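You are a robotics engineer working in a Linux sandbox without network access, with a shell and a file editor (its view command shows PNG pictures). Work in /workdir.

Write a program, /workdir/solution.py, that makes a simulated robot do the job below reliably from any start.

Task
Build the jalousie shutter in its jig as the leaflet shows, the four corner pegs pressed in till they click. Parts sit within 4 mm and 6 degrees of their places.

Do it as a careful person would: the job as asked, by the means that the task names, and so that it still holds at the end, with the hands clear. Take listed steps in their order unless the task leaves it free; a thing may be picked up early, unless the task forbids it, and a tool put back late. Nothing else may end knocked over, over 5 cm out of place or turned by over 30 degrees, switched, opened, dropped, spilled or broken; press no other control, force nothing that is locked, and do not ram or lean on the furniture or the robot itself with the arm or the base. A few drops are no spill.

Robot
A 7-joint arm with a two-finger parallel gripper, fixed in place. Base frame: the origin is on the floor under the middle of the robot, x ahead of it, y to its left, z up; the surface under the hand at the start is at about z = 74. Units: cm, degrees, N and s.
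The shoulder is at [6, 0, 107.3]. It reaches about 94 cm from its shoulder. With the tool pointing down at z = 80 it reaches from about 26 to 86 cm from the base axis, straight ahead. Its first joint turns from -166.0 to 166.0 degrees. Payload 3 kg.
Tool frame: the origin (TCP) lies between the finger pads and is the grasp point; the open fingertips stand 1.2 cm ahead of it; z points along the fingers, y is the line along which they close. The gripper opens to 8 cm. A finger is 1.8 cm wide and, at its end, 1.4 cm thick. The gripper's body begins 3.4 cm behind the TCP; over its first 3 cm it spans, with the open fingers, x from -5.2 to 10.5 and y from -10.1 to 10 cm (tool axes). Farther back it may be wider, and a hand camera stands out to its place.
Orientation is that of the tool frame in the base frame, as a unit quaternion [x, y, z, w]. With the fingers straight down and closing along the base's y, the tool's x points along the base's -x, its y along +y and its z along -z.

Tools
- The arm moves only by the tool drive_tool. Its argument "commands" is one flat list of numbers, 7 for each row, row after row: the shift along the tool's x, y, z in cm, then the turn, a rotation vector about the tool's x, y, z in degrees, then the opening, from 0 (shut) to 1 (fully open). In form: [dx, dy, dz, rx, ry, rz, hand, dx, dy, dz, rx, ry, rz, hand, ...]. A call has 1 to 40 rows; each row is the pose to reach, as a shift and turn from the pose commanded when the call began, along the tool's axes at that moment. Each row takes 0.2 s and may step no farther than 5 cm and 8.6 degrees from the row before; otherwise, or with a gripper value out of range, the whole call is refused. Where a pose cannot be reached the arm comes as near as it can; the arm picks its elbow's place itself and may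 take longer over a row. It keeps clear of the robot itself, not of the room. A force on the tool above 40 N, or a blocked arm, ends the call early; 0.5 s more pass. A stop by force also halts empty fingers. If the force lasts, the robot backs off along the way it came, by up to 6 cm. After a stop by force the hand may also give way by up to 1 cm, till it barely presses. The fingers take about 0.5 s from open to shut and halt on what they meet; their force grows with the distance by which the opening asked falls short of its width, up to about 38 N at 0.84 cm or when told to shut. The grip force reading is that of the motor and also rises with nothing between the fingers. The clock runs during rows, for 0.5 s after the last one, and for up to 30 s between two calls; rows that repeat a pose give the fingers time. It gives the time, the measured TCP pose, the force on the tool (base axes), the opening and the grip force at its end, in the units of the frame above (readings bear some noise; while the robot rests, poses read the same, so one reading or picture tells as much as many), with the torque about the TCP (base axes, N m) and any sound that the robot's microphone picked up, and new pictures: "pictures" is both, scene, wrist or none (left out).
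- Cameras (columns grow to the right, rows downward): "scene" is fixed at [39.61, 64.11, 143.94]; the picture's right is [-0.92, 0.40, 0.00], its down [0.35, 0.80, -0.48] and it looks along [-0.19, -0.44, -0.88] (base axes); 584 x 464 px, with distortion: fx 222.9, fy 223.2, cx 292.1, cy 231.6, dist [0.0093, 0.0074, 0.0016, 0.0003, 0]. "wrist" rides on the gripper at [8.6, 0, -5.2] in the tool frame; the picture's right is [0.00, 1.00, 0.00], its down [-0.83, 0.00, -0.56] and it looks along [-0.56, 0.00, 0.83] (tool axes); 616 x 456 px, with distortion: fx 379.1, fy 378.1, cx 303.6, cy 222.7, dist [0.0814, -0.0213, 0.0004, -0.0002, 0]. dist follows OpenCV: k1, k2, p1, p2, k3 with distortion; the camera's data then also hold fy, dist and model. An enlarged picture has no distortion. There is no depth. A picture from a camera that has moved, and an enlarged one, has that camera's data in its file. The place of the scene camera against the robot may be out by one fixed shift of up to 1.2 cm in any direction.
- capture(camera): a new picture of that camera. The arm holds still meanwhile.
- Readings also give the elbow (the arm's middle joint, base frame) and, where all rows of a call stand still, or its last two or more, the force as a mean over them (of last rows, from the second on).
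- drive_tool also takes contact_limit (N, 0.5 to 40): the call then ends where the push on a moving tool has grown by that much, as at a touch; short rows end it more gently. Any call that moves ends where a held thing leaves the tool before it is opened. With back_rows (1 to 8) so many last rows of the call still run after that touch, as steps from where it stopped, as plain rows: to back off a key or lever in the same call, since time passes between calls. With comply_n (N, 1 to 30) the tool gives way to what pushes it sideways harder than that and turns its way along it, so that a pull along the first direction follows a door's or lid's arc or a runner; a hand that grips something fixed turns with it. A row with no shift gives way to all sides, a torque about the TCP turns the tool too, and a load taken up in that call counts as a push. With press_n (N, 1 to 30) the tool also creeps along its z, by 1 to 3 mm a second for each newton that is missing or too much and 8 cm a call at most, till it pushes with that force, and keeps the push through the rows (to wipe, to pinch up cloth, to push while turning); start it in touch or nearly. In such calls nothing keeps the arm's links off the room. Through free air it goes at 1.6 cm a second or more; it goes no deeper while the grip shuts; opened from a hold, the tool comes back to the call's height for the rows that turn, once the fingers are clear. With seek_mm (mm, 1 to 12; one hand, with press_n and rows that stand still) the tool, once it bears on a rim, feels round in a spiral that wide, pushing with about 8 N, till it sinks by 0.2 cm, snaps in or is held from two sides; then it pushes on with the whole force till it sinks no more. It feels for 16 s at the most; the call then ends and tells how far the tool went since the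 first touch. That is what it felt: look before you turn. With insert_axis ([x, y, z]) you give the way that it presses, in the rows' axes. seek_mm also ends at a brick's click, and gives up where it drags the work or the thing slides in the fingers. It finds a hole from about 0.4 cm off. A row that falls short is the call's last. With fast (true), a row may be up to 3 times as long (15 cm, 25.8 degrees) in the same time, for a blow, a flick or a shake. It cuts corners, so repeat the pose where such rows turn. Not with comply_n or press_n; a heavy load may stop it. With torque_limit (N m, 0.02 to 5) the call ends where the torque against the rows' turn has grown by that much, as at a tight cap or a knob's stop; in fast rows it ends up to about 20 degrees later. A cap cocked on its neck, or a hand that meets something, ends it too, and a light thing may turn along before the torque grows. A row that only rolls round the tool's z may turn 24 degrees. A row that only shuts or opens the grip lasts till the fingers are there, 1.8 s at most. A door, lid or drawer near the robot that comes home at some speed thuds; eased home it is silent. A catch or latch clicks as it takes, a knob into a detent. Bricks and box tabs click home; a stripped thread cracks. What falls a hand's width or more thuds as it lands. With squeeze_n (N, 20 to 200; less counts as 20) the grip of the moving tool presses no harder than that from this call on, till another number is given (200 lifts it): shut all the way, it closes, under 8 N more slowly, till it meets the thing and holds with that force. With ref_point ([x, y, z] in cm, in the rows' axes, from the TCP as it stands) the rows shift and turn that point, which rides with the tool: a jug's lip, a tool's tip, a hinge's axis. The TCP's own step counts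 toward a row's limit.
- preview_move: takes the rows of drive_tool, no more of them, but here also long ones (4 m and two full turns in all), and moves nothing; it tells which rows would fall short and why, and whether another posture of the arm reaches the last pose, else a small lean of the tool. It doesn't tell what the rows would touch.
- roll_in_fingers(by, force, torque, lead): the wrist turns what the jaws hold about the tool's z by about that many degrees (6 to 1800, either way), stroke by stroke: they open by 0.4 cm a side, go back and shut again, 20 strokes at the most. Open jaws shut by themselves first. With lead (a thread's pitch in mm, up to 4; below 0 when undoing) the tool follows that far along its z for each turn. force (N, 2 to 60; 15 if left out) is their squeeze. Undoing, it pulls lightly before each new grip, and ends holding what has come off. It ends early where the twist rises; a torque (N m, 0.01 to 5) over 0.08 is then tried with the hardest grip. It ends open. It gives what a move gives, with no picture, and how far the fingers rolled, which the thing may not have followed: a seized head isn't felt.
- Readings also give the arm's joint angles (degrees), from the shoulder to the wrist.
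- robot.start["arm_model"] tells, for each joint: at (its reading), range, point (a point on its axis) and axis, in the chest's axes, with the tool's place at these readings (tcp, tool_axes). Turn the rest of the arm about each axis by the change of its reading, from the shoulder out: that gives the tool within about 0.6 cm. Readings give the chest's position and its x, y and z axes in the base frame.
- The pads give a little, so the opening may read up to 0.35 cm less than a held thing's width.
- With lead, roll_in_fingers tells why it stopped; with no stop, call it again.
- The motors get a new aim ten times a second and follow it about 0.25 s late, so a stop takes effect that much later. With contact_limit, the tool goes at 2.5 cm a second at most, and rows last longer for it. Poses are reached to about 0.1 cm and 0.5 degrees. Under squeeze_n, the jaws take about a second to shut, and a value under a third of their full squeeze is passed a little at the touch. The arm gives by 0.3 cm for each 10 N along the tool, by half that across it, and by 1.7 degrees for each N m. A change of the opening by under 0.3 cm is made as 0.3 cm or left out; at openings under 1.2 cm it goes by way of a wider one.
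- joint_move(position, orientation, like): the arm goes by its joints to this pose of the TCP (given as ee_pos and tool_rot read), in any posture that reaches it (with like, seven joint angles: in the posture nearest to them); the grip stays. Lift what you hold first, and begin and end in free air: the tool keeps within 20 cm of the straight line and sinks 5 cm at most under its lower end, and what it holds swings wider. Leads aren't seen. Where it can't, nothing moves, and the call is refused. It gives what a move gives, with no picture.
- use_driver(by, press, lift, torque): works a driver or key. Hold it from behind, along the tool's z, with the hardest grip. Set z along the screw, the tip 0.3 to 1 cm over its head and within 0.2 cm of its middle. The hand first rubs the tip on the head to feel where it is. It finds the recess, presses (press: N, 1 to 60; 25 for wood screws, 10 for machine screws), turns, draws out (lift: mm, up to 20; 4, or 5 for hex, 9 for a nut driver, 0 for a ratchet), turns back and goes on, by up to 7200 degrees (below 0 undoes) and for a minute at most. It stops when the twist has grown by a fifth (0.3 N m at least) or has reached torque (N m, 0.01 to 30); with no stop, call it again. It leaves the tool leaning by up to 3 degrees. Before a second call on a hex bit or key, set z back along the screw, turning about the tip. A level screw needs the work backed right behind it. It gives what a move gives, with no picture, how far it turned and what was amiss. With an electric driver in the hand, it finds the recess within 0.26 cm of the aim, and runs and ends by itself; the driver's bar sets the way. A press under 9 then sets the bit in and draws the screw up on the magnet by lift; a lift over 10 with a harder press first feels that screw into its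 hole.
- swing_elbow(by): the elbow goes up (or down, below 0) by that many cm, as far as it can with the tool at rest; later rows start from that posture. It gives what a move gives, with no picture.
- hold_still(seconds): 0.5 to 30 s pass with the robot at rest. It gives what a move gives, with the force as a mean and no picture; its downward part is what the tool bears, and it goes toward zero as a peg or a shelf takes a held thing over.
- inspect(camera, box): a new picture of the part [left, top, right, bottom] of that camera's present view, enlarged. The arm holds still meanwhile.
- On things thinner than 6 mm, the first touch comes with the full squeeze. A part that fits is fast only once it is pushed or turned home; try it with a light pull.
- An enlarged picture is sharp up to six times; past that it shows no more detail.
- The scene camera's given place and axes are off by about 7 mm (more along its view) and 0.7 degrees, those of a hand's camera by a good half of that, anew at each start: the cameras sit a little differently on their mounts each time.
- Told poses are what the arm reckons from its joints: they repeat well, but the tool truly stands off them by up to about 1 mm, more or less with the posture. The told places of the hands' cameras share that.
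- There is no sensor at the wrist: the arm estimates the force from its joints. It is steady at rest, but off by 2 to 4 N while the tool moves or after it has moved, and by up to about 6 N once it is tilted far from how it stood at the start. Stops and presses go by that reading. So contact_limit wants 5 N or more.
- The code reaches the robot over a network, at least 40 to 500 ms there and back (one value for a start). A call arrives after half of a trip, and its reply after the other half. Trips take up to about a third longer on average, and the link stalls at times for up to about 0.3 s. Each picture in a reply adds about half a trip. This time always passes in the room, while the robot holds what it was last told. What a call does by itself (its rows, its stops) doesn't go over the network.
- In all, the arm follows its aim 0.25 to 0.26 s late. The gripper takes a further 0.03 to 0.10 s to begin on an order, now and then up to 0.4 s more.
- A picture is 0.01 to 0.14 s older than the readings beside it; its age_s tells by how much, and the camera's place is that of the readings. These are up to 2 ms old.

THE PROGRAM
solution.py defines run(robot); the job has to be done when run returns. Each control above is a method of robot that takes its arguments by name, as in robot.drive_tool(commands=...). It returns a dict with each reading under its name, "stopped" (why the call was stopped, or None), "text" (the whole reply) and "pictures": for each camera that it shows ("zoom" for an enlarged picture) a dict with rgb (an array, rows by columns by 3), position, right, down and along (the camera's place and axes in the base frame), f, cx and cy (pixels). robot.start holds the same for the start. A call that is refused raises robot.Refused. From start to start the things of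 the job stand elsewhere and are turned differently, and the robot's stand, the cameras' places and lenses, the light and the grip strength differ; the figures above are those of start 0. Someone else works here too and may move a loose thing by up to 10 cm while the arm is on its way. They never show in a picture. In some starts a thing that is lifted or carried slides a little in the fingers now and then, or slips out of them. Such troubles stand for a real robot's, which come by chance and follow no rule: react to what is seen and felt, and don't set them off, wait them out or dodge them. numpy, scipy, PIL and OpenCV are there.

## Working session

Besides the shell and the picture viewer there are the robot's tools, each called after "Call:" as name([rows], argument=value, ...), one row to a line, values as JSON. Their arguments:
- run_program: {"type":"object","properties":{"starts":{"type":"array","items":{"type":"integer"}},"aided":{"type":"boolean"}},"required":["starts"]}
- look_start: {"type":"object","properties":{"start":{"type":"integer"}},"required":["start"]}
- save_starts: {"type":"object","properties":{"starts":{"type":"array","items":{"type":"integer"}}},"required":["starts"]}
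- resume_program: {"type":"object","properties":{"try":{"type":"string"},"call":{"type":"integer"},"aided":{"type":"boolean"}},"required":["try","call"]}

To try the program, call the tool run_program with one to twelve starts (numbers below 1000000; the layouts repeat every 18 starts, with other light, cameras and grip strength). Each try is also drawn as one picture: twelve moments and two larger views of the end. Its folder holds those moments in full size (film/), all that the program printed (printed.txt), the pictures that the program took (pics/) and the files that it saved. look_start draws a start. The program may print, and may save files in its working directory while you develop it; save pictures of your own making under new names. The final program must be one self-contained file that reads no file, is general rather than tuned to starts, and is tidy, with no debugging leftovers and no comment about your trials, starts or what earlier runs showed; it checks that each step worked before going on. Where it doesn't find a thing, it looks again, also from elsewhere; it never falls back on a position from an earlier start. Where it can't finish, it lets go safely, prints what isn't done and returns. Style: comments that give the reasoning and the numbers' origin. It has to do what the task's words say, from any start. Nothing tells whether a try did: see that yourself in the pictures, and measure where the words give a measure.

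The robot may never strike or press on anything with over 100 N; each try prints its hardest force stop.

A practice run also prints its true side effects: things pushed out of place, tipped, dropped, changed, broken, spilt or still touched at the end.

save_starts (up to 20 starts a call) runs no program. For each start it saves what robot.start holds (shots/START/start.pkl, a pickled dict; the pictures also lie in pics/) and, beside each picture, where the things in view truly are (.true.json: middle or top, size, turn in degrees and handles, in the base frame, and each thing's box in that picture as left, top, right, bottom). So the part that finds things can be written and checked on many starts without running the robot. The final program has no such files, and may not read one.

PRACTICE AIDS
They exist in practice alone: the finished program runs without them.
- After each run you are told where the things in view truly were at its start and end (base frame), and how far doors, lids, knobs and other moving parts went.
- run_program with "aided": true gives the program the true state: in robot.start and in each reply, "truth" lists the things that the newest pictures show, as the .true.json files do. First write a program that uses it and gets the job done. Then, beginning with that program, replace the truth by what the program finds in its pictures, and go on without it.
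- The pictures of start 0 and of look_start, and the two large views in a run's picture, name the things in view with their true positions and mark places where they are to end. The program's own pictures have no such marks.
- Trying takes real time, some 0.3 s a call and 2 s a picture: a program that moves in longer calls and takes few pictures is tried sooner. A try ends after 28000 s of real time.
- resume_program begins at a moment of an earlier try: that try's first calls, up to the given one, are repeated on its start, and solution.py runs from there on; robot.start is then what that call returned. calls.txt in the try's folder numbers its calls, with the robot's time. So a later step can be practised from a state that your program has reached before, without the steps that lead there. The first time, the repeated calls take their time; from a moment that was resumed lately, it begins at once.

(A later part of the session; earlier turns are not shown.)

View /workdir/v/a.png

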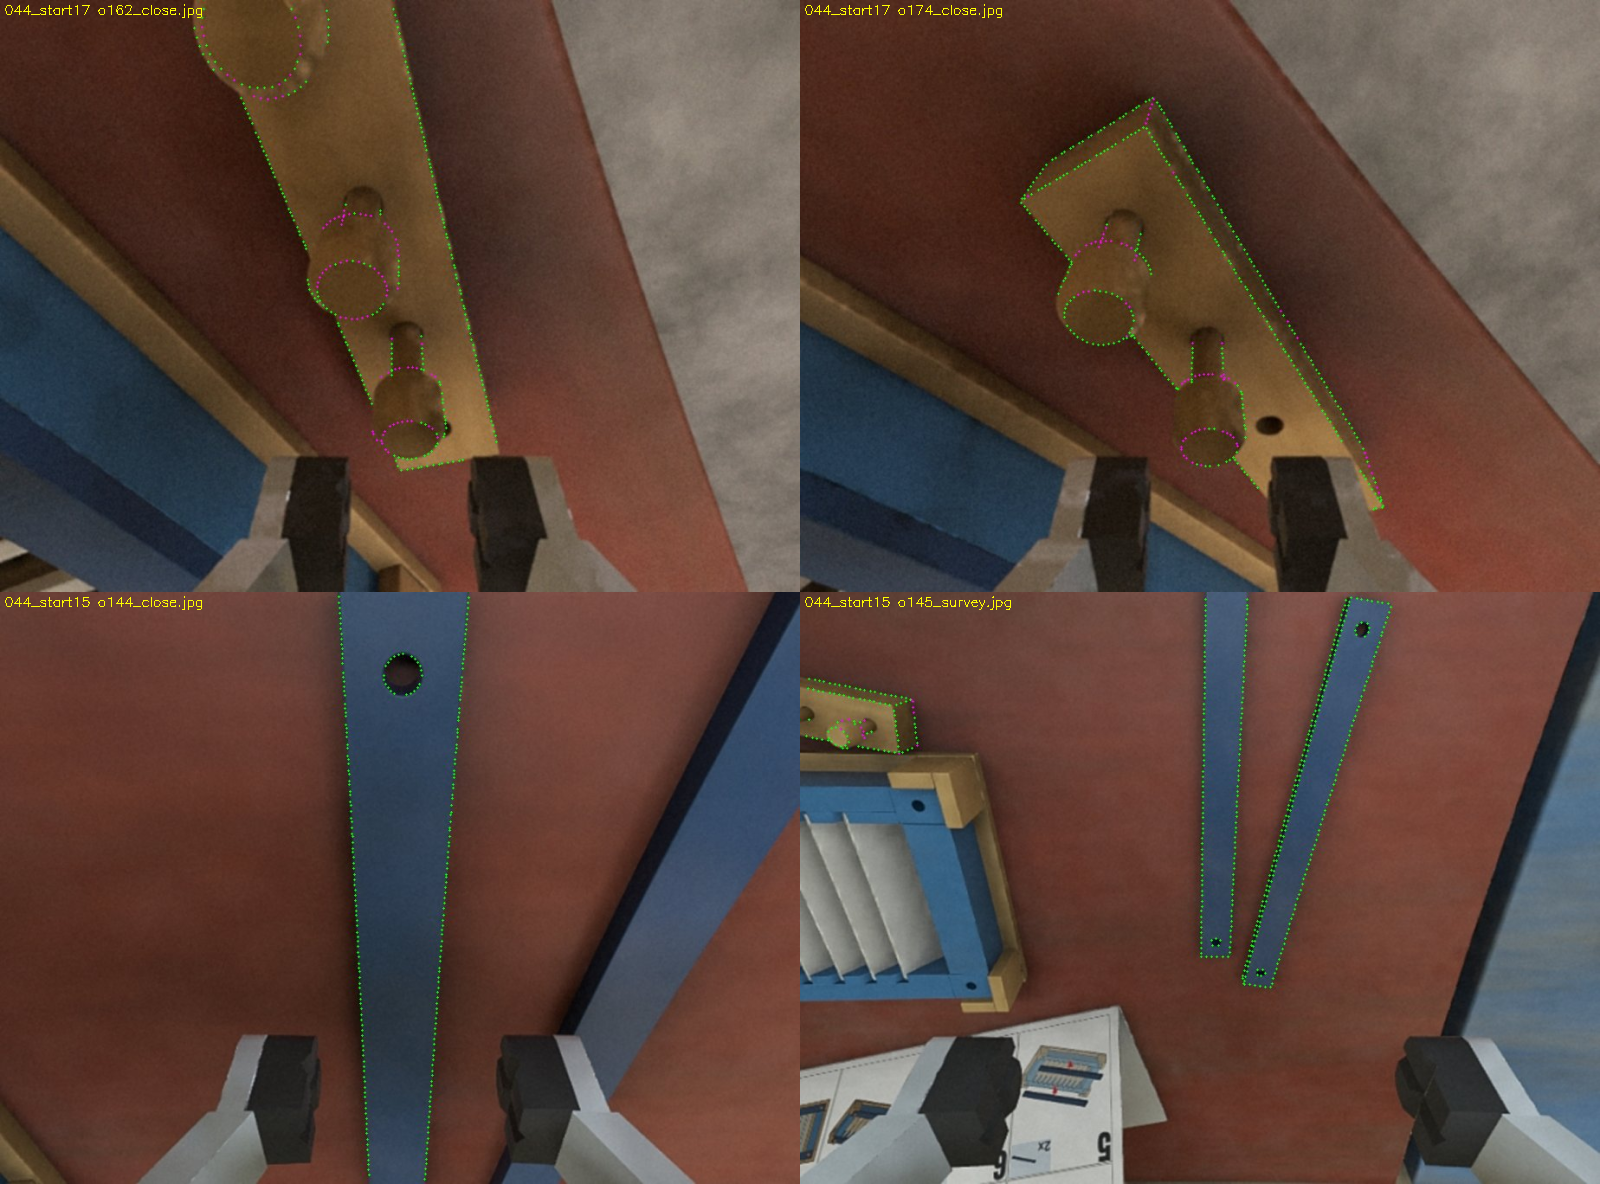

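```bash
cd /workdir && cat src/b_vision.py
```

```text
# ---------------------------------------------------------------------------------------------
# Vision
# ---------------------------------------------------------------------------------------------

def finger_boxes(opening):
    """Pads and the flared backs of both fingers, in the tool's frame."""
    inner = opening / 2
    return np.array([box((-0.9, 0.9), (side * (inner + a), side * (inner + b)), z)
                     for side in (-1, 1)
                     for a, b, z in ((0, 1.4, (-0.5, 1.0)), (0.7, 2.0, (-1.6, -0.5)), (1.3, 2.6, (-3.4, -1.6)))])


class View:
    """A picture with its camera's pose; tool and opening tell where the fingers were."""

    BINS = 8

    def __init__(self, picture, mount=None):
        self.rgb = np.asarray(picture['rgb'], np.uint8)
        self.told = shift(*picture['position'])
        axes = np.column_stack([picture['right'], picture['down'], picture['along']])
        self.told[:3, :3] = Rotation.from_matrix(axes).as_matrix()
        self.pose = self.told if mount is None else self.told @ mount
        self.focal = np.array([picture['f'], picture.get('fy', picture['f'])], float)
        self.centre = np.array([picture['cx'], picture['cy']], float)
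        self.dist = np.array(picture.get('dist', np.zeros(5)), float)
        self.tool, self.opening = None, 0.0
        self.smooth = cv2.GaussianBlur(self.rgb.astype(np.float32), (0, 0), 0.7)
        # The table's hue is 10 to 18 degrees, the wood's 34 to 41, the paint's 205 to 222.
        hue, saturation, value = cv2.split(cv2.cvtColor(self.smooth / 255, cv2.COLOR_RGB2HSV))
        self.colours = {'blue': (hue > 180) & (hue < 260) & (saturation > 0.12),
                        'wood': (hue > 25) & (hue < 55) & (saturation > 0.3),
                        'white': (saturation < np.where((hue > 25) & (hue < 70), 0.47, 0.3)) & (value > 0.1)}
        self.distances, self.threshold = self.edge_maps()

    def edge_maps(self, explained=()):
        """For each of 8 edge directions, every pixel's distance from the nearest such edge.

        The edges of the things given as explained are left out.
        """
        image = cv2.GaussianBlur(self.smooth, (0, 0), 0.6)
        dx, dy = cv2.Sobel(image, cv2.CV_32F, 1, 0), cv2.Sobel(image, cv2.CV_32F, 0, 1)
        channel = (dx * dx + dy * dy).argmax(2)[..., None]
        dx, dy = (np.take_along_axis(d, channel, 2)[..., 0] for d in (dx, dy))
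        grain = float(np.median(np.hypot(dx, dy)))
        low = max(10.0, 2.5 * grain)
        edges = cv2.Canny((8 * dx).astype(np.int16), (8 * dy).astype(np.int16), 8 * low, 14 * low,
                          L2gradient=True)
        for thing in explained:
            samples = self.visible(thing.shape, thing.pose, [other for other in explained if other is not thing])
            for u, v in self.project(apply(thing.pose, samples[:, :3]))[0]:
                cv2.circle(edges, (round(u), round(v)), 3, 0, -1)
        direction = (np.arctan2(dy, dx) / np.pi + 0.5) * self.BINS
        maps = []
        for k in range(self.BINS):
            alike = abs((direction - k + self.BINS / 2) % self.BINS - self.BINS / 2) < 1.0
            maps.append(cv2.distanceTransform((~(alike & (edges > 0))).astype(np.uint8), cv2.DIST_L2, 3))
        return np.array(maps), low / 4

    def pixels(self, points):
        """Pixels of points given in the camera's frame, and whether they lie in the picture."""
        depth = np.maximum(points[..., 2], 1e-3)
        x, y = np.clip(points[..., 0] / depth, -1.6, 1.6), np.clip(points[..., 1] / depth, -1.6, 1.6)
        k1, k2, p1, p2, k3 = self.dist
        r2 = x * x + y * y
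        gain = 1 + r2 * (k1 + r2 * (k2 + r2 * k3))
        u = self.centre[0] + self.focal[0] * (x * gain + 2 * p1 * x * y + p2 * (r2 + 2 * x * x))
        v = self.centre[1] + self.focal[1] * (y * gain + p1 * (r2 + 2 * y * y) + 2 * p2 * x * y)
        rows, columns = self.rgb.shape[:2]
        inside = (depth > 1) & (r2 < 2.5) & (u > 3) & (u < columns - 4) & (v > 3) & (v < rows - 4)
        return np.stack([u, v], -1), inside

    def project(self, points):
        return self.pixels(apply(inv(self.pose), points))

    def coloured(self, points, colour):
        """Which points show this colour, and which lie in the picture at all."""
        uv, inside = self.project(points)
        uv = (uv * inside[..., None] + 0.5).astype(int)
        return self.colours[colour][uv[..., 1], uv[..., 0]] & inside, inside

    def hidden(self, points, things):
        """Which points the fingers or these things hide."""
        screens = [(thing.pose, thing.shape.boxes, -0.06) for thing in things]
        if self.tool is not None:
            screens.append((self.tool, finger_boxes(self.opening), 0.08))
        hidden = np.zeros(len(points), bool)
        for pose, boxes, margin in screens:
            back = inv(pose)
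            hidden |= behind(apply(back, points), apply(back, self.pose[:3, 3]), boxes, margin)
        return hidden

    def visible(self, shape, pose, others):
        """The shape's edge samples that this view should show, about 4 pixels apart or more."""
        edges = shape.edges[facing(shape.edges, apply(inv(pose), self.pose[:3, 3])[None])[0]]
        uv, inside = self.project(apply(pose, edges[:, :3]))
        lengths = norm(self.project(apply(pose, edges[:, :3] + SAMPLE * edges[:, 3:6]))[0] - uv, axis=1)
        edges = edges[np.diff(np.floor(np.cumsum(inside * np.minimum(lengths / 4, 1)) + 0.5), prepend=0) > 0]
        return edges[~self.hidden(apply(pose, edges[:, :3]), [Thing(shape, pose), *others])]

    def agreement(self, edges, poses, slack):
        """For each pose, the share of the edge samples with a like edge within about slack cm.

        Samples outside the picture count as half a miss, so that a thing mostly in view wins.
        """
        scores = []
        for start in range(0, len(poses), 2000):
            local = (inv(self.pose) @ poses[start:start + 2000]).astype(np.float32)
            axes, origins = local[:, :3, :3].transpose(0, 2, 1), local[:, None, :3, 3]
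            points = edges[:, :3].astype(np.float32) @ axes + origins
            tangents = edges[:, 3:6].astype(np.float32) @ axes
            shown = facing(edges, -(origins @ local[:, :3, :3])[:, 0])
            uv, inside = self.pixels(points)
            uv = (uv * inside[..., None] + 0.5).astype(int)
            way = tangents[..., :2] * points[..., 2:] - points[..., :2] * tangents[..., 2:]
            bins = np.rint(np.arctan2(way[..., 1], way[..., 0]) / np.pi * self.BINS).astype(int) % self.BINS
            reach = 1.0 + slack * self.focal[0] / np.maximum(points[..., 2], 1)
            hits = np.exp(-0.5 * (self.distances[bins, uv[..., 1], uv[..., 0]] / reach) ** 2)
            scores.append((hits * (shown & inside)).sum(1) / ((shown * (0.5 + 0.5 * inside)).sum(1) + 1))
        return np.concatenate(scores)

    def match(self, edges, pose, slack):
        """Looks across each edge sample for the picture's edge, up to slack cm and 2 pixels away.

        Gives the samples in the camera's frame, the gradient of their offset from the edge, that
        offset in pixels, whether there is an edge at all, and the pixels to a cm.
        """
        local = inv(self.pose) @ pose
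        points = apply(local, edges[:, :3])
        uv = self.pixels(points)[0]
        slopes = np.stack([self.pixels(points + 1e-3 * axis)[0] - uv for axis in np.eye(3)], 2) / 1e-3
        along = np.einsum('nij,nj->ni', slopes, edges[:, 3:6] @ local[:3, :3].T)
        along /= norm(along, axis=1, keepdims=True) + 1e-9
        across = along[:, ::-1] * (1, -1)
        scale = self.focal[0] / points[:, 2]
        reach = np.minimum(2.0 + slack * scale, 30.0)
        steps = np.arange(-np.ceil(reach.max()) - 2, np.ceil(reach.max()) + 2.1, 0.5)
        profile = 0
        for aside in (-1.5, 0, 1.5):
            grid = (uv[:, None] + steps[:, None] * across[:, None] + aside * along[:, None]).astype(np.float32)
            profile += cv2.remap(self.smooth, grid[..., 0], grid[..., 1], cv2.INTER_LINEAR,
                                 borderMode=cv2.BORDER_REPLICATE) / 3
        slope = norm(profile[:, 2:] - profile[:, :-2], axis=2)
        before, here, after, steps = slope[:, :-2], slope[:, 1:-1], slope[:, 2:], steps[2:-2]
        peaks = (here >= before) & (here > after) & (here > self.threshold) & (abs(steps) <= reach[:, None])
        # The root keeps a strong edge nearby from stealing a faint one that is right on the spot.
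        merit = peaks * np.sqrt(here) * np.exp(-(steps / reach[:, None]) ** 2)
        best = np.arange(len(uv)), merit.argmax(1)
        bend = np.minimum(before[best] - 2 * here[best] + after[best], -1e-6)
        misses = steps[best[1]] + 0.25 * np.clip((before[best] - after[best]) / bend, -1, 1)
        return points, np.einsum('ni,nij->nj', across, slopes), misses, peaks[best], scale


def facing(edges, eyes):
    """For each eye (in the shape's frame), which edge samples face it. Faces seen edge-on don't count."""
    first, second = (eyes @ edges[:, k:k + 3].T - (edges[:, :3] * edges[:, k:k + 3]).sum(1) for k in (6, 9))
    return np.where(edges[:, 12] > 0, first * second < 0, np.maximum(first, second) > 0.04 * norm(eyes, axis=1)[:, None])


def thinned(edges, count):
    """About count samples. Those across the shape are kept best: few of them fix it lengthwise."""
    lengthwise = abs(edges[:, 3]) > 0.99
    return np.vstack([group[np.unique(np.linspace(0, len(group) - 1, min(len(group), count // 2)).astype(int))]
                      for group in (edges[lengthwise], edges[~lengthwise])])


def normal_equations(view, edges, pose, slack):
    """Robust least squares terms for a step of the shape's pose (first six) and the camera's."""
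    points, gradient, misses, found, scale = view.match(edges, pose, slack)
    own = gradient @ (inv(view.pose) @ pose)[:3, :3]
    jacobian = np.hstack([own, np.radians(np.cross(edges[:, :3], own)),
                          -gradient, -np.radians(np.cross(points, gradient))])
    # An edge is good to half a pixel and the model to 0.2 mm. Neighbouring samples err alike,
    # so each counts as a tenth of a measurement.
    noise = np.hypot(0.5, 0.02 * scale)
    weights = 0.1 * found / noise ** 2 / (1 + (misses / (noise + 0.4 * slack * scale)) ** 2) ** 2
    return jacobian.T @ (weights[:, None] * jacobian), jacobian.T @ (weights * misses)


def refine(views, shape, pose, spread, others=(), slacks=(0.3, 0.2, 0.1, 0.05, 0.02, 0.0), prior=None):
    """Fits the pose to the pictures' edges; spread tells how far it may be off prior, per axis."""
    prior = pose if prior is None else prior
    stiffness = 1 / np.maximum(spread, 1e-4) ** 2
    for slack in slacks:
        matrix, vector = np.diag(stiffness), stiffness * offset(pose, prior)
        for view in views:
            edges = view.visible(shape, pose, others)
            if len(edges):
                terms = normal_equations(view, edges, pose, slack)
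                matrix, vector = matrix + terms[0][:6, :6], vector + terms[1][:6]
        pose = pose @ from_six(np.linalg.solve(matrix, vector))
    return pose


def sharpness(view, shape, pose, others=(), tolerance=0.03):
    """The share of the shape's edges that the view shows within a pixel and tolerance cm."""
    edges = view.visible(shape, pose, others)
    if len(edges) < 15:
        return 0.0
    _, _, misses, found, scale = view.match(edges, pose, 0.03)
    good = found & (abs(misses) < 0.9 + tolerance * scale)
    # Edges along and across count apart, or a long part would pass anywhere along its line.
    lengthwise = abs(edges[:, 3]) > 0.99
    shares = [good[group].mean() for group in (lengthwise, ~lengthwise) if group.sum() >= 4]
    return float(np.prod(shares) ** (1 / len(shares)))


def quality(view, shape, pose, others=()):
    """How well the view bears out the shape at this pose, 0 to 1, by its edges and its colour."""
    core = apply(pose, shape.core)
    right, inside = view.coloured(core, shape.colour)
    plain = inside & ~view.hidden(core, others)
    colour = (right[plain].sum() + 1) / (plain.sum() + 1)
    return sharpness(view, shape, pose, others) * min(1.0, colour / 0.8)


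def shown(view, shape, pose, others):
    """The share of the shape that the view has in plain sight."""
    core = apply(pose, shape.core)
    return (view.project(core)[1] & ~view.hidden(core, others)).mean()


def overlaps(thing, others):
    return any(other.distance(apply(thing.pose, thing.shape.core)).min() < 0 or other.distance(thing.corners).min() < -0.4
               for other in others)


def best_nearby(view, shape, pose, ranges, slack, others=(), pivot=None):
    """Tries the pose shifted and turned over a grid; ranges holds the values for each of six axes.

    They are the pose's own axes, or those of pivot.
    """
    edges = view.visible(shape, pose, others)
    if len(edges) < 10:
        return pose
    pivot = pose if pivot is None else pivot
    steps = np.array(list(itertools.product(*ranges)), float)
    poses = pivot @ from_six(steps) @ (inv(pivot) @ pose)
    # Of equal fits the one nearest to the given pose wins.
    strain = norm(steps / (abs(steps).max(0) + 1e-9), axis=1)
    return poses[(view.agreement(thinned(edges, 200), poses, slack) - 0.02 * strain).argmax()]


def span(half, step):
    count = int(round(half / step))
    return np.arange(-count, count + 1) * step


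def level_spread(pose, flat=0.5, height=0.05, yaw=2.0):
    """Spread for a thing that rests on a level surface, along its own axes."""
    upright = abs(pose[2, :3]) > 0.7
    return np.r_[np.where(upright, height, flat), np.where(upright, yaw, 0.03)]


def search(view, shape, rest, centre, radius, step=0.4, turns=180, others=(), count=6):
    """Finds the shape within radius of centre, at any yaw; rest gives its height and attitude.

    Gives [(quality, pose)], the best first. Places are sifted by colour, then ranked by their
    edges, and the best few are fitted properly.
    """
    line_steps = span(radius, step)
    spots = np.stack(np.meshgrid(line_steps, line_steps, [0.0]), -1).reshape(-1, 3)
    spots = spots[norm(spots, axis=1) <= radius] + (centre[0], centre[1], 0)
    spots = spots[view.project(spots + rest[:3, 3])[1]]
    core = shape.core[np.random.default_rng(0).permutation(len(shape.core))]
    # A step of yaw moves the shape's ends by about one step of the grid.
    yaw_step = min(12.0, np.degrees(1.3 * step / (shape.size.max() / 2)))
    poses = []
    for yaw in np.arange(0, turns, yaw_step):
        pose, left, wrong = turn(z=yaw) @ rest, spots, np.zeros(len(spots))
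        for seen, point in enumerate(apply(pose, core)):
            right, inside = view.coloured(left + point, shape.colour)
            wrong = wrong + (inside & ~right) + 0.3 * ~inside
            keep = wrong <= 1.0 + 0.2 * seen
            left, wrong = left[keep], wrong[keep]
        batch = np.tile(pose, (len(left), 1, 1))
        batch[:, :3, 3] += left
        poses.append(batch)
    poses = np.concatenate(poses)
    if not len(poses):
        return []
    upward = shape.edges[~behind(shape.edges[:, :3], 60 * rest[2, :3], shape.boxes, -0.06)]
    for samples, keep in ((50, 4000), (260, 600)):
        poses = poses[np.argsort(-view.agreement(thinned(upward, samples), poses, 0.45 * step))[:keep]]
    found = []
    while len(poses) and len(found) < count:
        pose = refine([view], shape, poses[0], level_spread(poses[0], 1.0, 0.15, 4.0), others,
                      np.array([1.0, 0.8, 0.5, 0.25, 0.1, 0.0]) * step)
        found.append((quality(view, shape, pose, others), pose))
        apart = norm(poses[:, :3, 3] - poses[0, :3, 3], axis=1) > 3 * step
        poses = poses[apart | (np.einsum('nij,ij->n', poses[:, :3, :3], poses[0, :3, :3]) < 2.97)]
    return sorted(found, key=lambda item: -item[0])


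def likely_poses(views, shape, near, others, random):
    """Random poses near a point of the table that put the shape on its colour in all the views."""
    def coloured(points):
        seen = [view.coloured(points, shape.colour) for view in views]
        return np.all([right | ~inside for right, inside in seen], 0) & (sum(inside for _, inside in seen) > 1)

    spots = near + random.uniform((-16, -16, 0.2), (16, 16, 9), (400000, 3))
    spots = spots[coloured(spots)]
    for other in others:
        spots = spots[other.distance(spots) > 0.2]
    if not len(spots):
        return np.zeros((0, 4, 4))
    count, length = 600000, shape.size.max()
    spots = spots[random.integers(len(spots), size=count)]
    # Nothing here is over 6 cm tall, which limits how steeply a long part can lean on it.
    yaws, slopes = random.uniform(-np.pi, np.pi, count), random.triangular(-1, 0, 1, count) * min(1.2, 13 / length)
    axes = np.c_[np.cos(yaws) * np.cos(slopes), np.sin(yaws) * np.cos(slopes), -np.sin(slopes)]
    left = np.flatnonzero(spots[:, 2] - abs(axes[:, 2]) * length / 2 > near[2])
    wrong = np.zeros(len(left))
    for share in (0.4, -0.4, 0.2, -0.2, 0.3, -0.3, 0.1, -0.1):
        wrong += ~coloured(spots[left] + share * length * axes[left])
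        left, wrong = left[wrong < 3], wrong[wrong < 3]
    left = np.resize(left[np.argsort(wrong, kind='stable')[:12000]], 24000 * bool(len(left)))
    rolls = np.pi / 2 * random.integers(4, size=len(left)) + random.laplace(0, 0.25, len(left))
    poses = from_six(np.c_[spots[left], Rotation.from_euler('ZYX', np.c_[yaws[left], slopes[left], rolls]).as_rotvec(True)])
    return poses @ lengthwise_frame(shape).T


def lengthwise_frame(shape):
    """A turn of the shape's frame that brings x along the shape; only a peg is longest along z."""
    return turn(y=-90) if shape is PEG else np.eye(4)


def hunt(views, shape, near, others):
    """Finds a shape that may lie anyhow near a point of the table. Gives its quality and pose.

    Random poses climb by random steps toward the edges that the other things don't explain.
    """
    random = np.random.default_rng(0)
    for view in views:
        view.distances = view.edge_maps(others)[0]

    def score(poses, samples, slack):
        sunk = np.maximum(near[2] - apply_each(poses, shape.corners)[..., 2].min(1), 0)
        return sum(view.agreement(thinned(shape.edges, samples), poses, slack) for view in views) - 0.5 * sunk

    poses = likely_poses(views, shape, near, others, random)
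    if not len(poses):
        return 0.0, None
    poses = poses[np.argsort(-score(poses, 110, 0.35))]
    frame, swing = lengthwise_frame(shape), np.degrees(2 / shape.size.max())
    for keep, size in ((400, 1.0), (300, 0.8), (200, 0.7), (150, 0.5), (100, 0.4), (80, 0.3), (60, 0.2), (40, 0.1)):
        steps = size * random.normal(size=(keep, 30, 6)) * (1.5, 0.5, 0.5, 15, 0.5 * swing, 0.5 * swing)
        steps *= random.random(steps.shape) < 0.6
        steps[:, 0], steps[:, 1:4] = 0, [(0, 0, 0, roll, 0, 0) for roll in (90, 180, 270)]
        tried = (np.resize(poses, (keep, 1, 4, 4)) @ frame) @ from_six(steps.reshape(-1, 6)).reshape(keep, 30, 4, 4) @ frame.T
        scores = score(tried.reshape(-1, 4, 4), 170, 0.3 * size).reshape(keep, 30)
        poses = tried[np.arange(keep), scores.argmax(1)][np.argsort(-scores.max(1))]
    found = []
    while len(poses) and len(found) < 12:
        for roll in (0, 90, 180, 270) if len(found) < 8 else (0,):
            pose = refine(views, shape, poses[0] @ frame @ turn(x=roll) @ frame.T, [1, 1, 1, 8, 8, 8], others)
            if not overlaps(Thing(shape, pose), others):
                found.append((np.mean([quality(view, shape, pose, others) for view in views]), pose))
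        poses = poses[norm(poses[:, :3, 3] - poses[0, :3, 3], axis=1) > 0.6]
    return max(found, key=lambda item: item[0], default=(0.0, None))


def register(view, fixed, others=(), slacks=(0.2, 0.1, 0.05, 0.02, 0.0), doubt=1.0):
    """Moves the view's camera till the fixed things lie where it shows them.

    The arm's own reckoning is off by up to 1 mm and 0.2 degrees, which changes with its posture.
    Gives the transform from true poses to the ones that the arm has to be told there.
    """
    reckoned = view.pose
    stiffness = 1 / (doubt * np.array([0.1, 0.1, 0.1, 0.2, 0.2, 0.2])) ** 2
    shown = [view.visible(thing.shape, thing.pose, [t for t in (*fixed, *others) if t is not thing])
             for thing in fixed]
    for slack in slacks:
        matrix, vector = np.diag(stiffness), stiffness * offset(view.pose, reckoned)
        for thing, edges in zip(fixed, shown):
            if len(edges):
                terms = normal_equations(view, edges, thing.pose, slack)
                matrix, vector = matrix + terms[0][6:, 6:], vector + terms[1][6:]
        view.pose = view.pose @ from_six(np.linalg.solve(matrix, vector))
    view.tool = view.pose @ inv(reckoned) @ view.tool
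    return reckoned @ inv(view.pose)


def calibrate(views, pose):
    """Fits the hand camera's mount and the jig's pose to views of the jig from all sides.

    The unknowns are the jig's step (the table is level), the mount (off by about 4 mm and 0.4
    degrees, as given) and the arm's own small error in each view.
    """
    stiffness = 1 / np.r_[1, 1, 1, 0.1, 0.1, 2, [0.4] * 6, np.tile(np.repeat([0.05, 0.1], 3), len(views))] ** 2
    state, blocks = np.zeros(len(stiffness)), np.eye(len(stiffness)).reshape(-1, 6, len(stiffness))
    for view, own in zip(views, blocks[2:]):
        # With the hand turned round the mount's error counts twice, so each view is first laid on by itself.
        seen = best_nearby(view, JIG, pose, (span(2.7, 0.3), span(2.7, 0.3), span(1.5, 0.5), [0], [0], span(1, 1)), 0.15)
        state += offset(view.told, pose @ inv(seen) @ view.told) @ own
    for slack in (0.3, 0.3, 0.2, 0.1, 0.05, 0.0, 0.0):
        matrix, vector, jig = np.diag(stiffness), -stiffness * state, pose @ from_six(state[:6])
        for view, own in zip(views, blocks[2:]):
            picked = np.vstack([blocks[0], blocks[1] + own])
            view.pose = view.told @ from_six(picked[6:] @ state)
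            edges = view.visible(JIG, jig, ())
            if len(edges):
                terms = normal_equations(view, edges, jig, slack)
                matrix, vector = matrix + picked.T @ terms[0] @ picked, vector + picked.T @ terms[1]
        state += np.linalg.solve(matrix, vector)
    dbg('calib', state[:12], abs(state[12:]).reshape(-1, 6).max(0), [round(quality(v, JIG, jig), 2) for v in views])  #DBG
    return from_six(state[6:12]), pose @ from_six(state[:6])


def slotted(stile, views):
    """The stile with its slots put in, turned so that they lean to its +x; None if it's unclear.

    The row of mouths lies off the stile's middle. Of the four spots 12.2 from the middle, at
    either end and on either side, only one has a mouth; the others are plain.
    """
    spots = list(itertools.product((1, -1), (1, -1)))
    roughness = np.zeros(4)
    for view in views:
        patches = [view.project(apply(stile.pose, [[(end * x, side * y, 1.9) for x in np.arange(11.2, 13.1, 0.1)]
                                                   for y in (0.8, 0.95, 1.1)])) for end, side in spots]
        if all(inside.all() for _, inside in patches):
            for k, (uv, _) in enumerate(patches):
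                shades = cv2.remap(view.smooth, uv.astype(np.float32), None, cv2.INTER_LINEAR).mean((0, 2))
                roughness[k] += shades.std() / shades.mean()
    dbg('rough', roughness * 100)  #DBG
    if roughness.max() <= 1.8 * np.sort(roughness)[-2]:
        return None
    end, side = spots[roughness.argmax()]
    return Thing(SLOTTED[end * side], stile.pose @ turn(z=90 - 90 * end))
```

```bash
cd /workdir && grep -h "^search block" runs/0{21,23,43,44}_start*/log.txt | sed 's/np.float64//g' | grep -v "\[\]" | cut -c14-150 | sort | awk 'NR<=14'; echo; grep -h "^track block" runs/0{21,23,43,44}_start*/log.txt | awk '{print $NF}' | sort | head -14 | tr '\n' ' '; echo; grep -h "^track peg" runs/0{21,23,43,44}_start*/log.txt | awk '{print $NF}' | sort | head -14 | tr '\n' ' '; echo;  grep -h "^track slat" runs/0{21,23,43,44}_start*/log.txt | awk '{print $NF}' | sort | head -8 | tr '\n' ' '; echo; grep -h "^track rack" runs/0{21,23,43,44}_start*/log.txt | awk '{print $NF}' | sort | head -8 | tr '\n' ' '; echo; grep -h "^search rack" runs/0{21,23,43,44}_start*/log.txt | sed 's/np.float64//g' | grep -v "\[\]" | cut -c13-150 | sort | head -5; grep -h "^track peg" runs/0{21,23,44}_start*/log.txt | tr -d '[]' | awk '{print sqrt($3*$3+$4*$4)}' | sort -n | tail -8 | tr '\n' ' '
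```

```text
[(0.5, [1.2, -17.0, -1.0, -154.9])]
[(0.52, [1.8, -17.5, -1.0, 176.6])]
[(0.54, [1.1, -18.1, -1.0, 166.5])]
[(0.62, [5.5, -17.5, -1.0, -171.9])]
[(0.63, [-0.4, -17.3, -1.0, -158.7]), (0.55, [-2.6, -18.8, -1.0, -154.7])]
[(0.65, [5.3, -17.9, -1.0, -179.0]), (0.53, [3.6, -17.9, -1.0, -179.0])]
[(0.67, [-3.2, -18.8, -1.0, 172.4])]
[(0.67, [0.8, -18.9, -1.0, 166.6])]
[(0.68, [0.8, -18.8, -1.0, 166.5])]
[(0.68, [0.8, -18.8, -1.0, 166.5])]
[(0.68, [0.8, -18.9, -1.0, 166.7]), (0.66, [0.8, -18.9, -1.0, -13.3])]
[(0.69, [0.8, -18.8, -1.0, 166.5])]
[(0.69, [0.9, -18.8, -1.0, 166.5])]
[(0.7, [-3.2, -18.8, -1.0, 172.4])]

0.72 0.73 0.73 0.73 0.77 0.77 0.78 0.79 0.8 0.81 0.81 0.82 0.82 0.82 
0.41 0.51 0.55 0.56 0.57 0.6 0.64 0.64 0.66 0.66 0.68 0.69 0.71 0.72 
0.86 0.87 0.89 0.92 0.92 0.93 0.93 0.94 
0.93 0.93 0.93 0.93 0.93 0.95 0.95 0.95 
[(0.95, [34.9, 11.7, -0.9, 82.6]), (0.88, [32.5, 12.0, -0.9, 82.6]), (0.79, [39.7, 11.1, -0.9, 82.5]), (0.55, [35.0, 12.4, -0.9, 82.6])]
[(0.95, [36.0, 11.0, -1.0, 58.3]), (0.91, [38.1, 9.8, -1.0, 58.3]), (0.84, [34.0, 12.3, -1.0, 58.3]), (0.83, [40.1, 8.5, -1.0, 58.3]), (0.
[(0.96, [33.7, 7.2, -0.9, 77.0]), (0.82, [31.3, 7.7, -0.9, 77.0]), (0.73, [29.0, 8.2, -0.9, 77.1]), (0.52, [33.8, 7.9, -0.9, 77.0]), ((0.5
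[(0.96, [35.6, 3.9, -1.0, 67.6]), (0.84, [33.4, 4.8, -1.0, 67.6]), ((0.57), [32.9, 3.7, -1.0, 67.6]), (0.56, [35.0, 2.5, -1.0, 67.6]), (0.
[(0.96, [35.9, 4.3, -0.9, 67.2]), (0.86, [33.6, 5.2, -0.9, 67.2]), (0.59, [35.3, 2.9, -0.9, 67.2]), ((0.51), [33.1, 4.0, -0.9, 67.2])]
0.0640312 0.067082 0.0707107 0.0781025 0.0860233 0.0943398 0.0984886 0.200998 
```

```bash
cd /workdir && python3 - <<'E'
import re,glob,numpy as np
for f in sorted(glob.glob('/workdir/runs/0[234]*_start*/log.txt')):
    hits=[]
    for l in open(f):
        if l.startswith('search block'):
            l=l.replace('np.float64','')
            hits+=[(q,p) for q,p in eval(l[13:])]
    if hits:
        best=max(hits)[1]
        far=[(q,p) for q,p in hits if np.hypot(p[0]-best[0],p[1]-best[1])>1]
        if far: print(f[14:-8],max(hits),sorted(far)[::-1][:3])
E
```

```text
020_start1 (0.96, [-5.8, -14.6, -1.0, 172.9]) [(0.66, [-9.8, -14.1, -1.0, 172.9])]
020_start2 (0.97, [1.7, -18.3, -1.0, 176.5]) [(0.65, [0.4, -17.7, -1.0, 178.0]), (0.64, [-2.3, -18.1, -1.0, 176.5]), (0.55, [3.8, -18.5, -1.0, 176.4])]
020_start3 (0.94, [-9.5, -15.0, -1.0, 179.7]) [(0.68, [-13.5, -15.0, -1.0, 179.7])]
020_start4 (0.94, [1.6, -18.0, -1.0, -171.4]) [(0.93, [5.7, -17.5, -1.0, -171.7]), (0.64, [-2.3, -18.6, -1.0, -171.5]), (0.57, [5.7, -17.9, -1.0, 176.4])]
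021_start1 (0.95, [-5.8, -14.6, -1.0, 172.9]) [(0.67, [-9.8, -14.1, -1.0, 172.9])]
021_start3 (0.95, [-9.5, -15.0, -1.0, 179.7]) [(0.69, [-13.5, -15.0, -1.0, 179.7]), (0.54, [-13.4, -15.0, -1.0, 179.7])]
021_start4 (0.94, [1.7, -18.0, -1.0, -171.4]) [(0.92, [5.8, -17.4, -1.0, -171.6]), (0.65, [-2.3, -18.6, -1.0, -171.4]), (0.53, [7.2, -17.2, -1.0, -171.7])]
021_start5 (0.91, [6.3, -19.0, -0.9, 175.5]) [(0.63, [2.3, -18.7, -1.0, 175.6])]
022_start1 (0.95, [-5.8, -14.7, -1.0, 172.9]) [(0.68, [-9.8, -14.2, -1.0, 172.9])]
022_start4 (0.99, [5.7, -17.4, -1.0, -171.6]) [(0.99, [1.8, -18.0, -1.0, -171.6]), (0.93, [1.6, -18.0, -1.0, -171.4]), (0.66, [-2.3, -18.6, -1.0, -171.6])]
023_start10 (0.93, [-2.7, -18.0, -1.0, -178.8]) [(0.65, [5.3, -17.9, -1.0, -179.0]), (0.63, [-6.7, -18.1, -1.0, -178.8]), (0.53, [3.6, -17.9, -1.0, -179.0])]
023_start11 (0.91, [-8.9, -18.8, -1.0, -162.8]) [(0.64, [-12.7, -20.0, -1.0, -162.9])]
023_start6 (0.88, [11.1, -13.7, -1.0, 175.7]) [(0.62, [7.1, -13.4, -1.0, 175.7])]
023_start7 (0.96, [-3.9, -16.8, -1.0, -168.1]) [(0.51, [-7.7, -17.6, -1.0, -168.1])]
023_start8 (0.89, [-7.7, -18.9, -1.0, -174.2]) [(0.59, [-11.7, -19.3, -1.0, -174.1])]
023_start9 (0.96, [1.3, -16.8, -1.0, -154.7]) [(0.8, [5.0, -15.1, -1.0, -154.8]), (0.79, [-2.3, -18.5, -1.0, -154.6]), (0.51, [-0.8, -17.8, -1.0, -154.6])]
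026_start1 (0.94, [-5.8, -14.6, -1.0, 172.9]) [(0.69, [-9.8, -14.1, -1.0, 173.0])]
026_start4 (0.96, [1.6, -18.0, -1.0, -171.4]) [(0.95, [5.8, -17.5, -1.0, -171.6]), (0.68, [-2.3, -18.6, -1.0, -171.4])]
043_start12 (0.96, [2.3, -21.4, -1.0, 177.1]) [(0.69, [-1.7, -21.2, -1.0, 176.9]), (0.56, [-1.7, -21.0, -1.0, 177.2]), (0.55, [-1.6, -21.1, -1.0, 177.3])]
043_start13 (0.95, [-3.2, -18.8, -1.0, 172.5]) [(0.65, [-7.2, -18.4, -1.0, 172.3]), (0.64, [-7.2, -18.3, -1.0, 172.4]), (0.61, [-7.2, -18.3, -1.0, 172.5])]
043_start14 (0.87, [-0.3, -17.7, -1.0, -154.8]) [(0.57, [-3.9, -19.4, -1.0, -154.9]), (0.57, [-4.0, -19.3, -1.0, -154.9]), (0.55, [-2.6, -18.8, -1.0, -154.7])]
043_start15 (0.95, [-6.8, -15.1, -1.0, 169.0]) [(0.68, [-10.7, -14.4, -1.0, 169.0]), (0.6, [-10.7, -14.4, -1.0, 169.0]), (0.6, [-10.7, -14.4, -1.0, 169.0])]
043_start16 (0.95, [2.5, -15.3, -1.0, 173.9]) [(0.51, [-1.5, -14.9, -1.0, 173.9])]
043_start17 (0.92, [0.9, -18.9, -1.0, 166.5]) [(0.6, [-3.0, -18.0, -1.0, 166.6]), (0.6, [-3.1, -17.9, -1.0, 166.6]), (0.58, [-3.1, -17.9, -1.0, 166.5])]
044_start15 (0.95, [-6.8, -15.1, -1.0, 169.0]) [(0.67, [-10.8, -14.4, -1.0, 169.0])]
044_start17 (0.9, [0.8, -18.9, -1.0, 166.5]) [(0.63, [4.7, -19.8, -1.0, -13.3]), (0.61, [-3.1, -18.0, -1.0, 166.6])]
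044_start18 (0.95, [-6.3, -20.9, -1.0, -179.9]) [(0.63, [-10.3, -20.9, -1.0, -179.8])]
044_start20 (1.0, [5.8, -18.6, -1.0, 176.2]) [(0.92, [1.7, -18.3, -1.0, 176.6]), (0.65, [-2.3, -18.1, -1.0, 176.6]), (0.52, [1.8, -17.5, -1.0, 176.6])]
044_start22 (0.91, [1.6, -17.9, -1.0, -171.3]) [(0.63, [-2.3, -18.6, -1.0, -171.5]), (0.62, [5.5, -17.5, -1.0, -171.9])]
044_start30 (0.97, [2.3, -21.3, -1.0, 177.1]) [(0.69, [-1.7, -21.2, -1.0, 177.0])]
```

```bash
cd /workdir; ls; wc -l src/*
```

```text
dev
pics
runs
shots
solution.py
src
src_v1
src_v2
src_v3
src_v4
src_v5
src_v6
start0
v
  285 src/a_shapes.py
  431 src/b_vision.py
  212 src/c_arm.py
  217 src/d_job.py
  341 src/e_hands.py
  340 src/f_build.py
 1826 total
```

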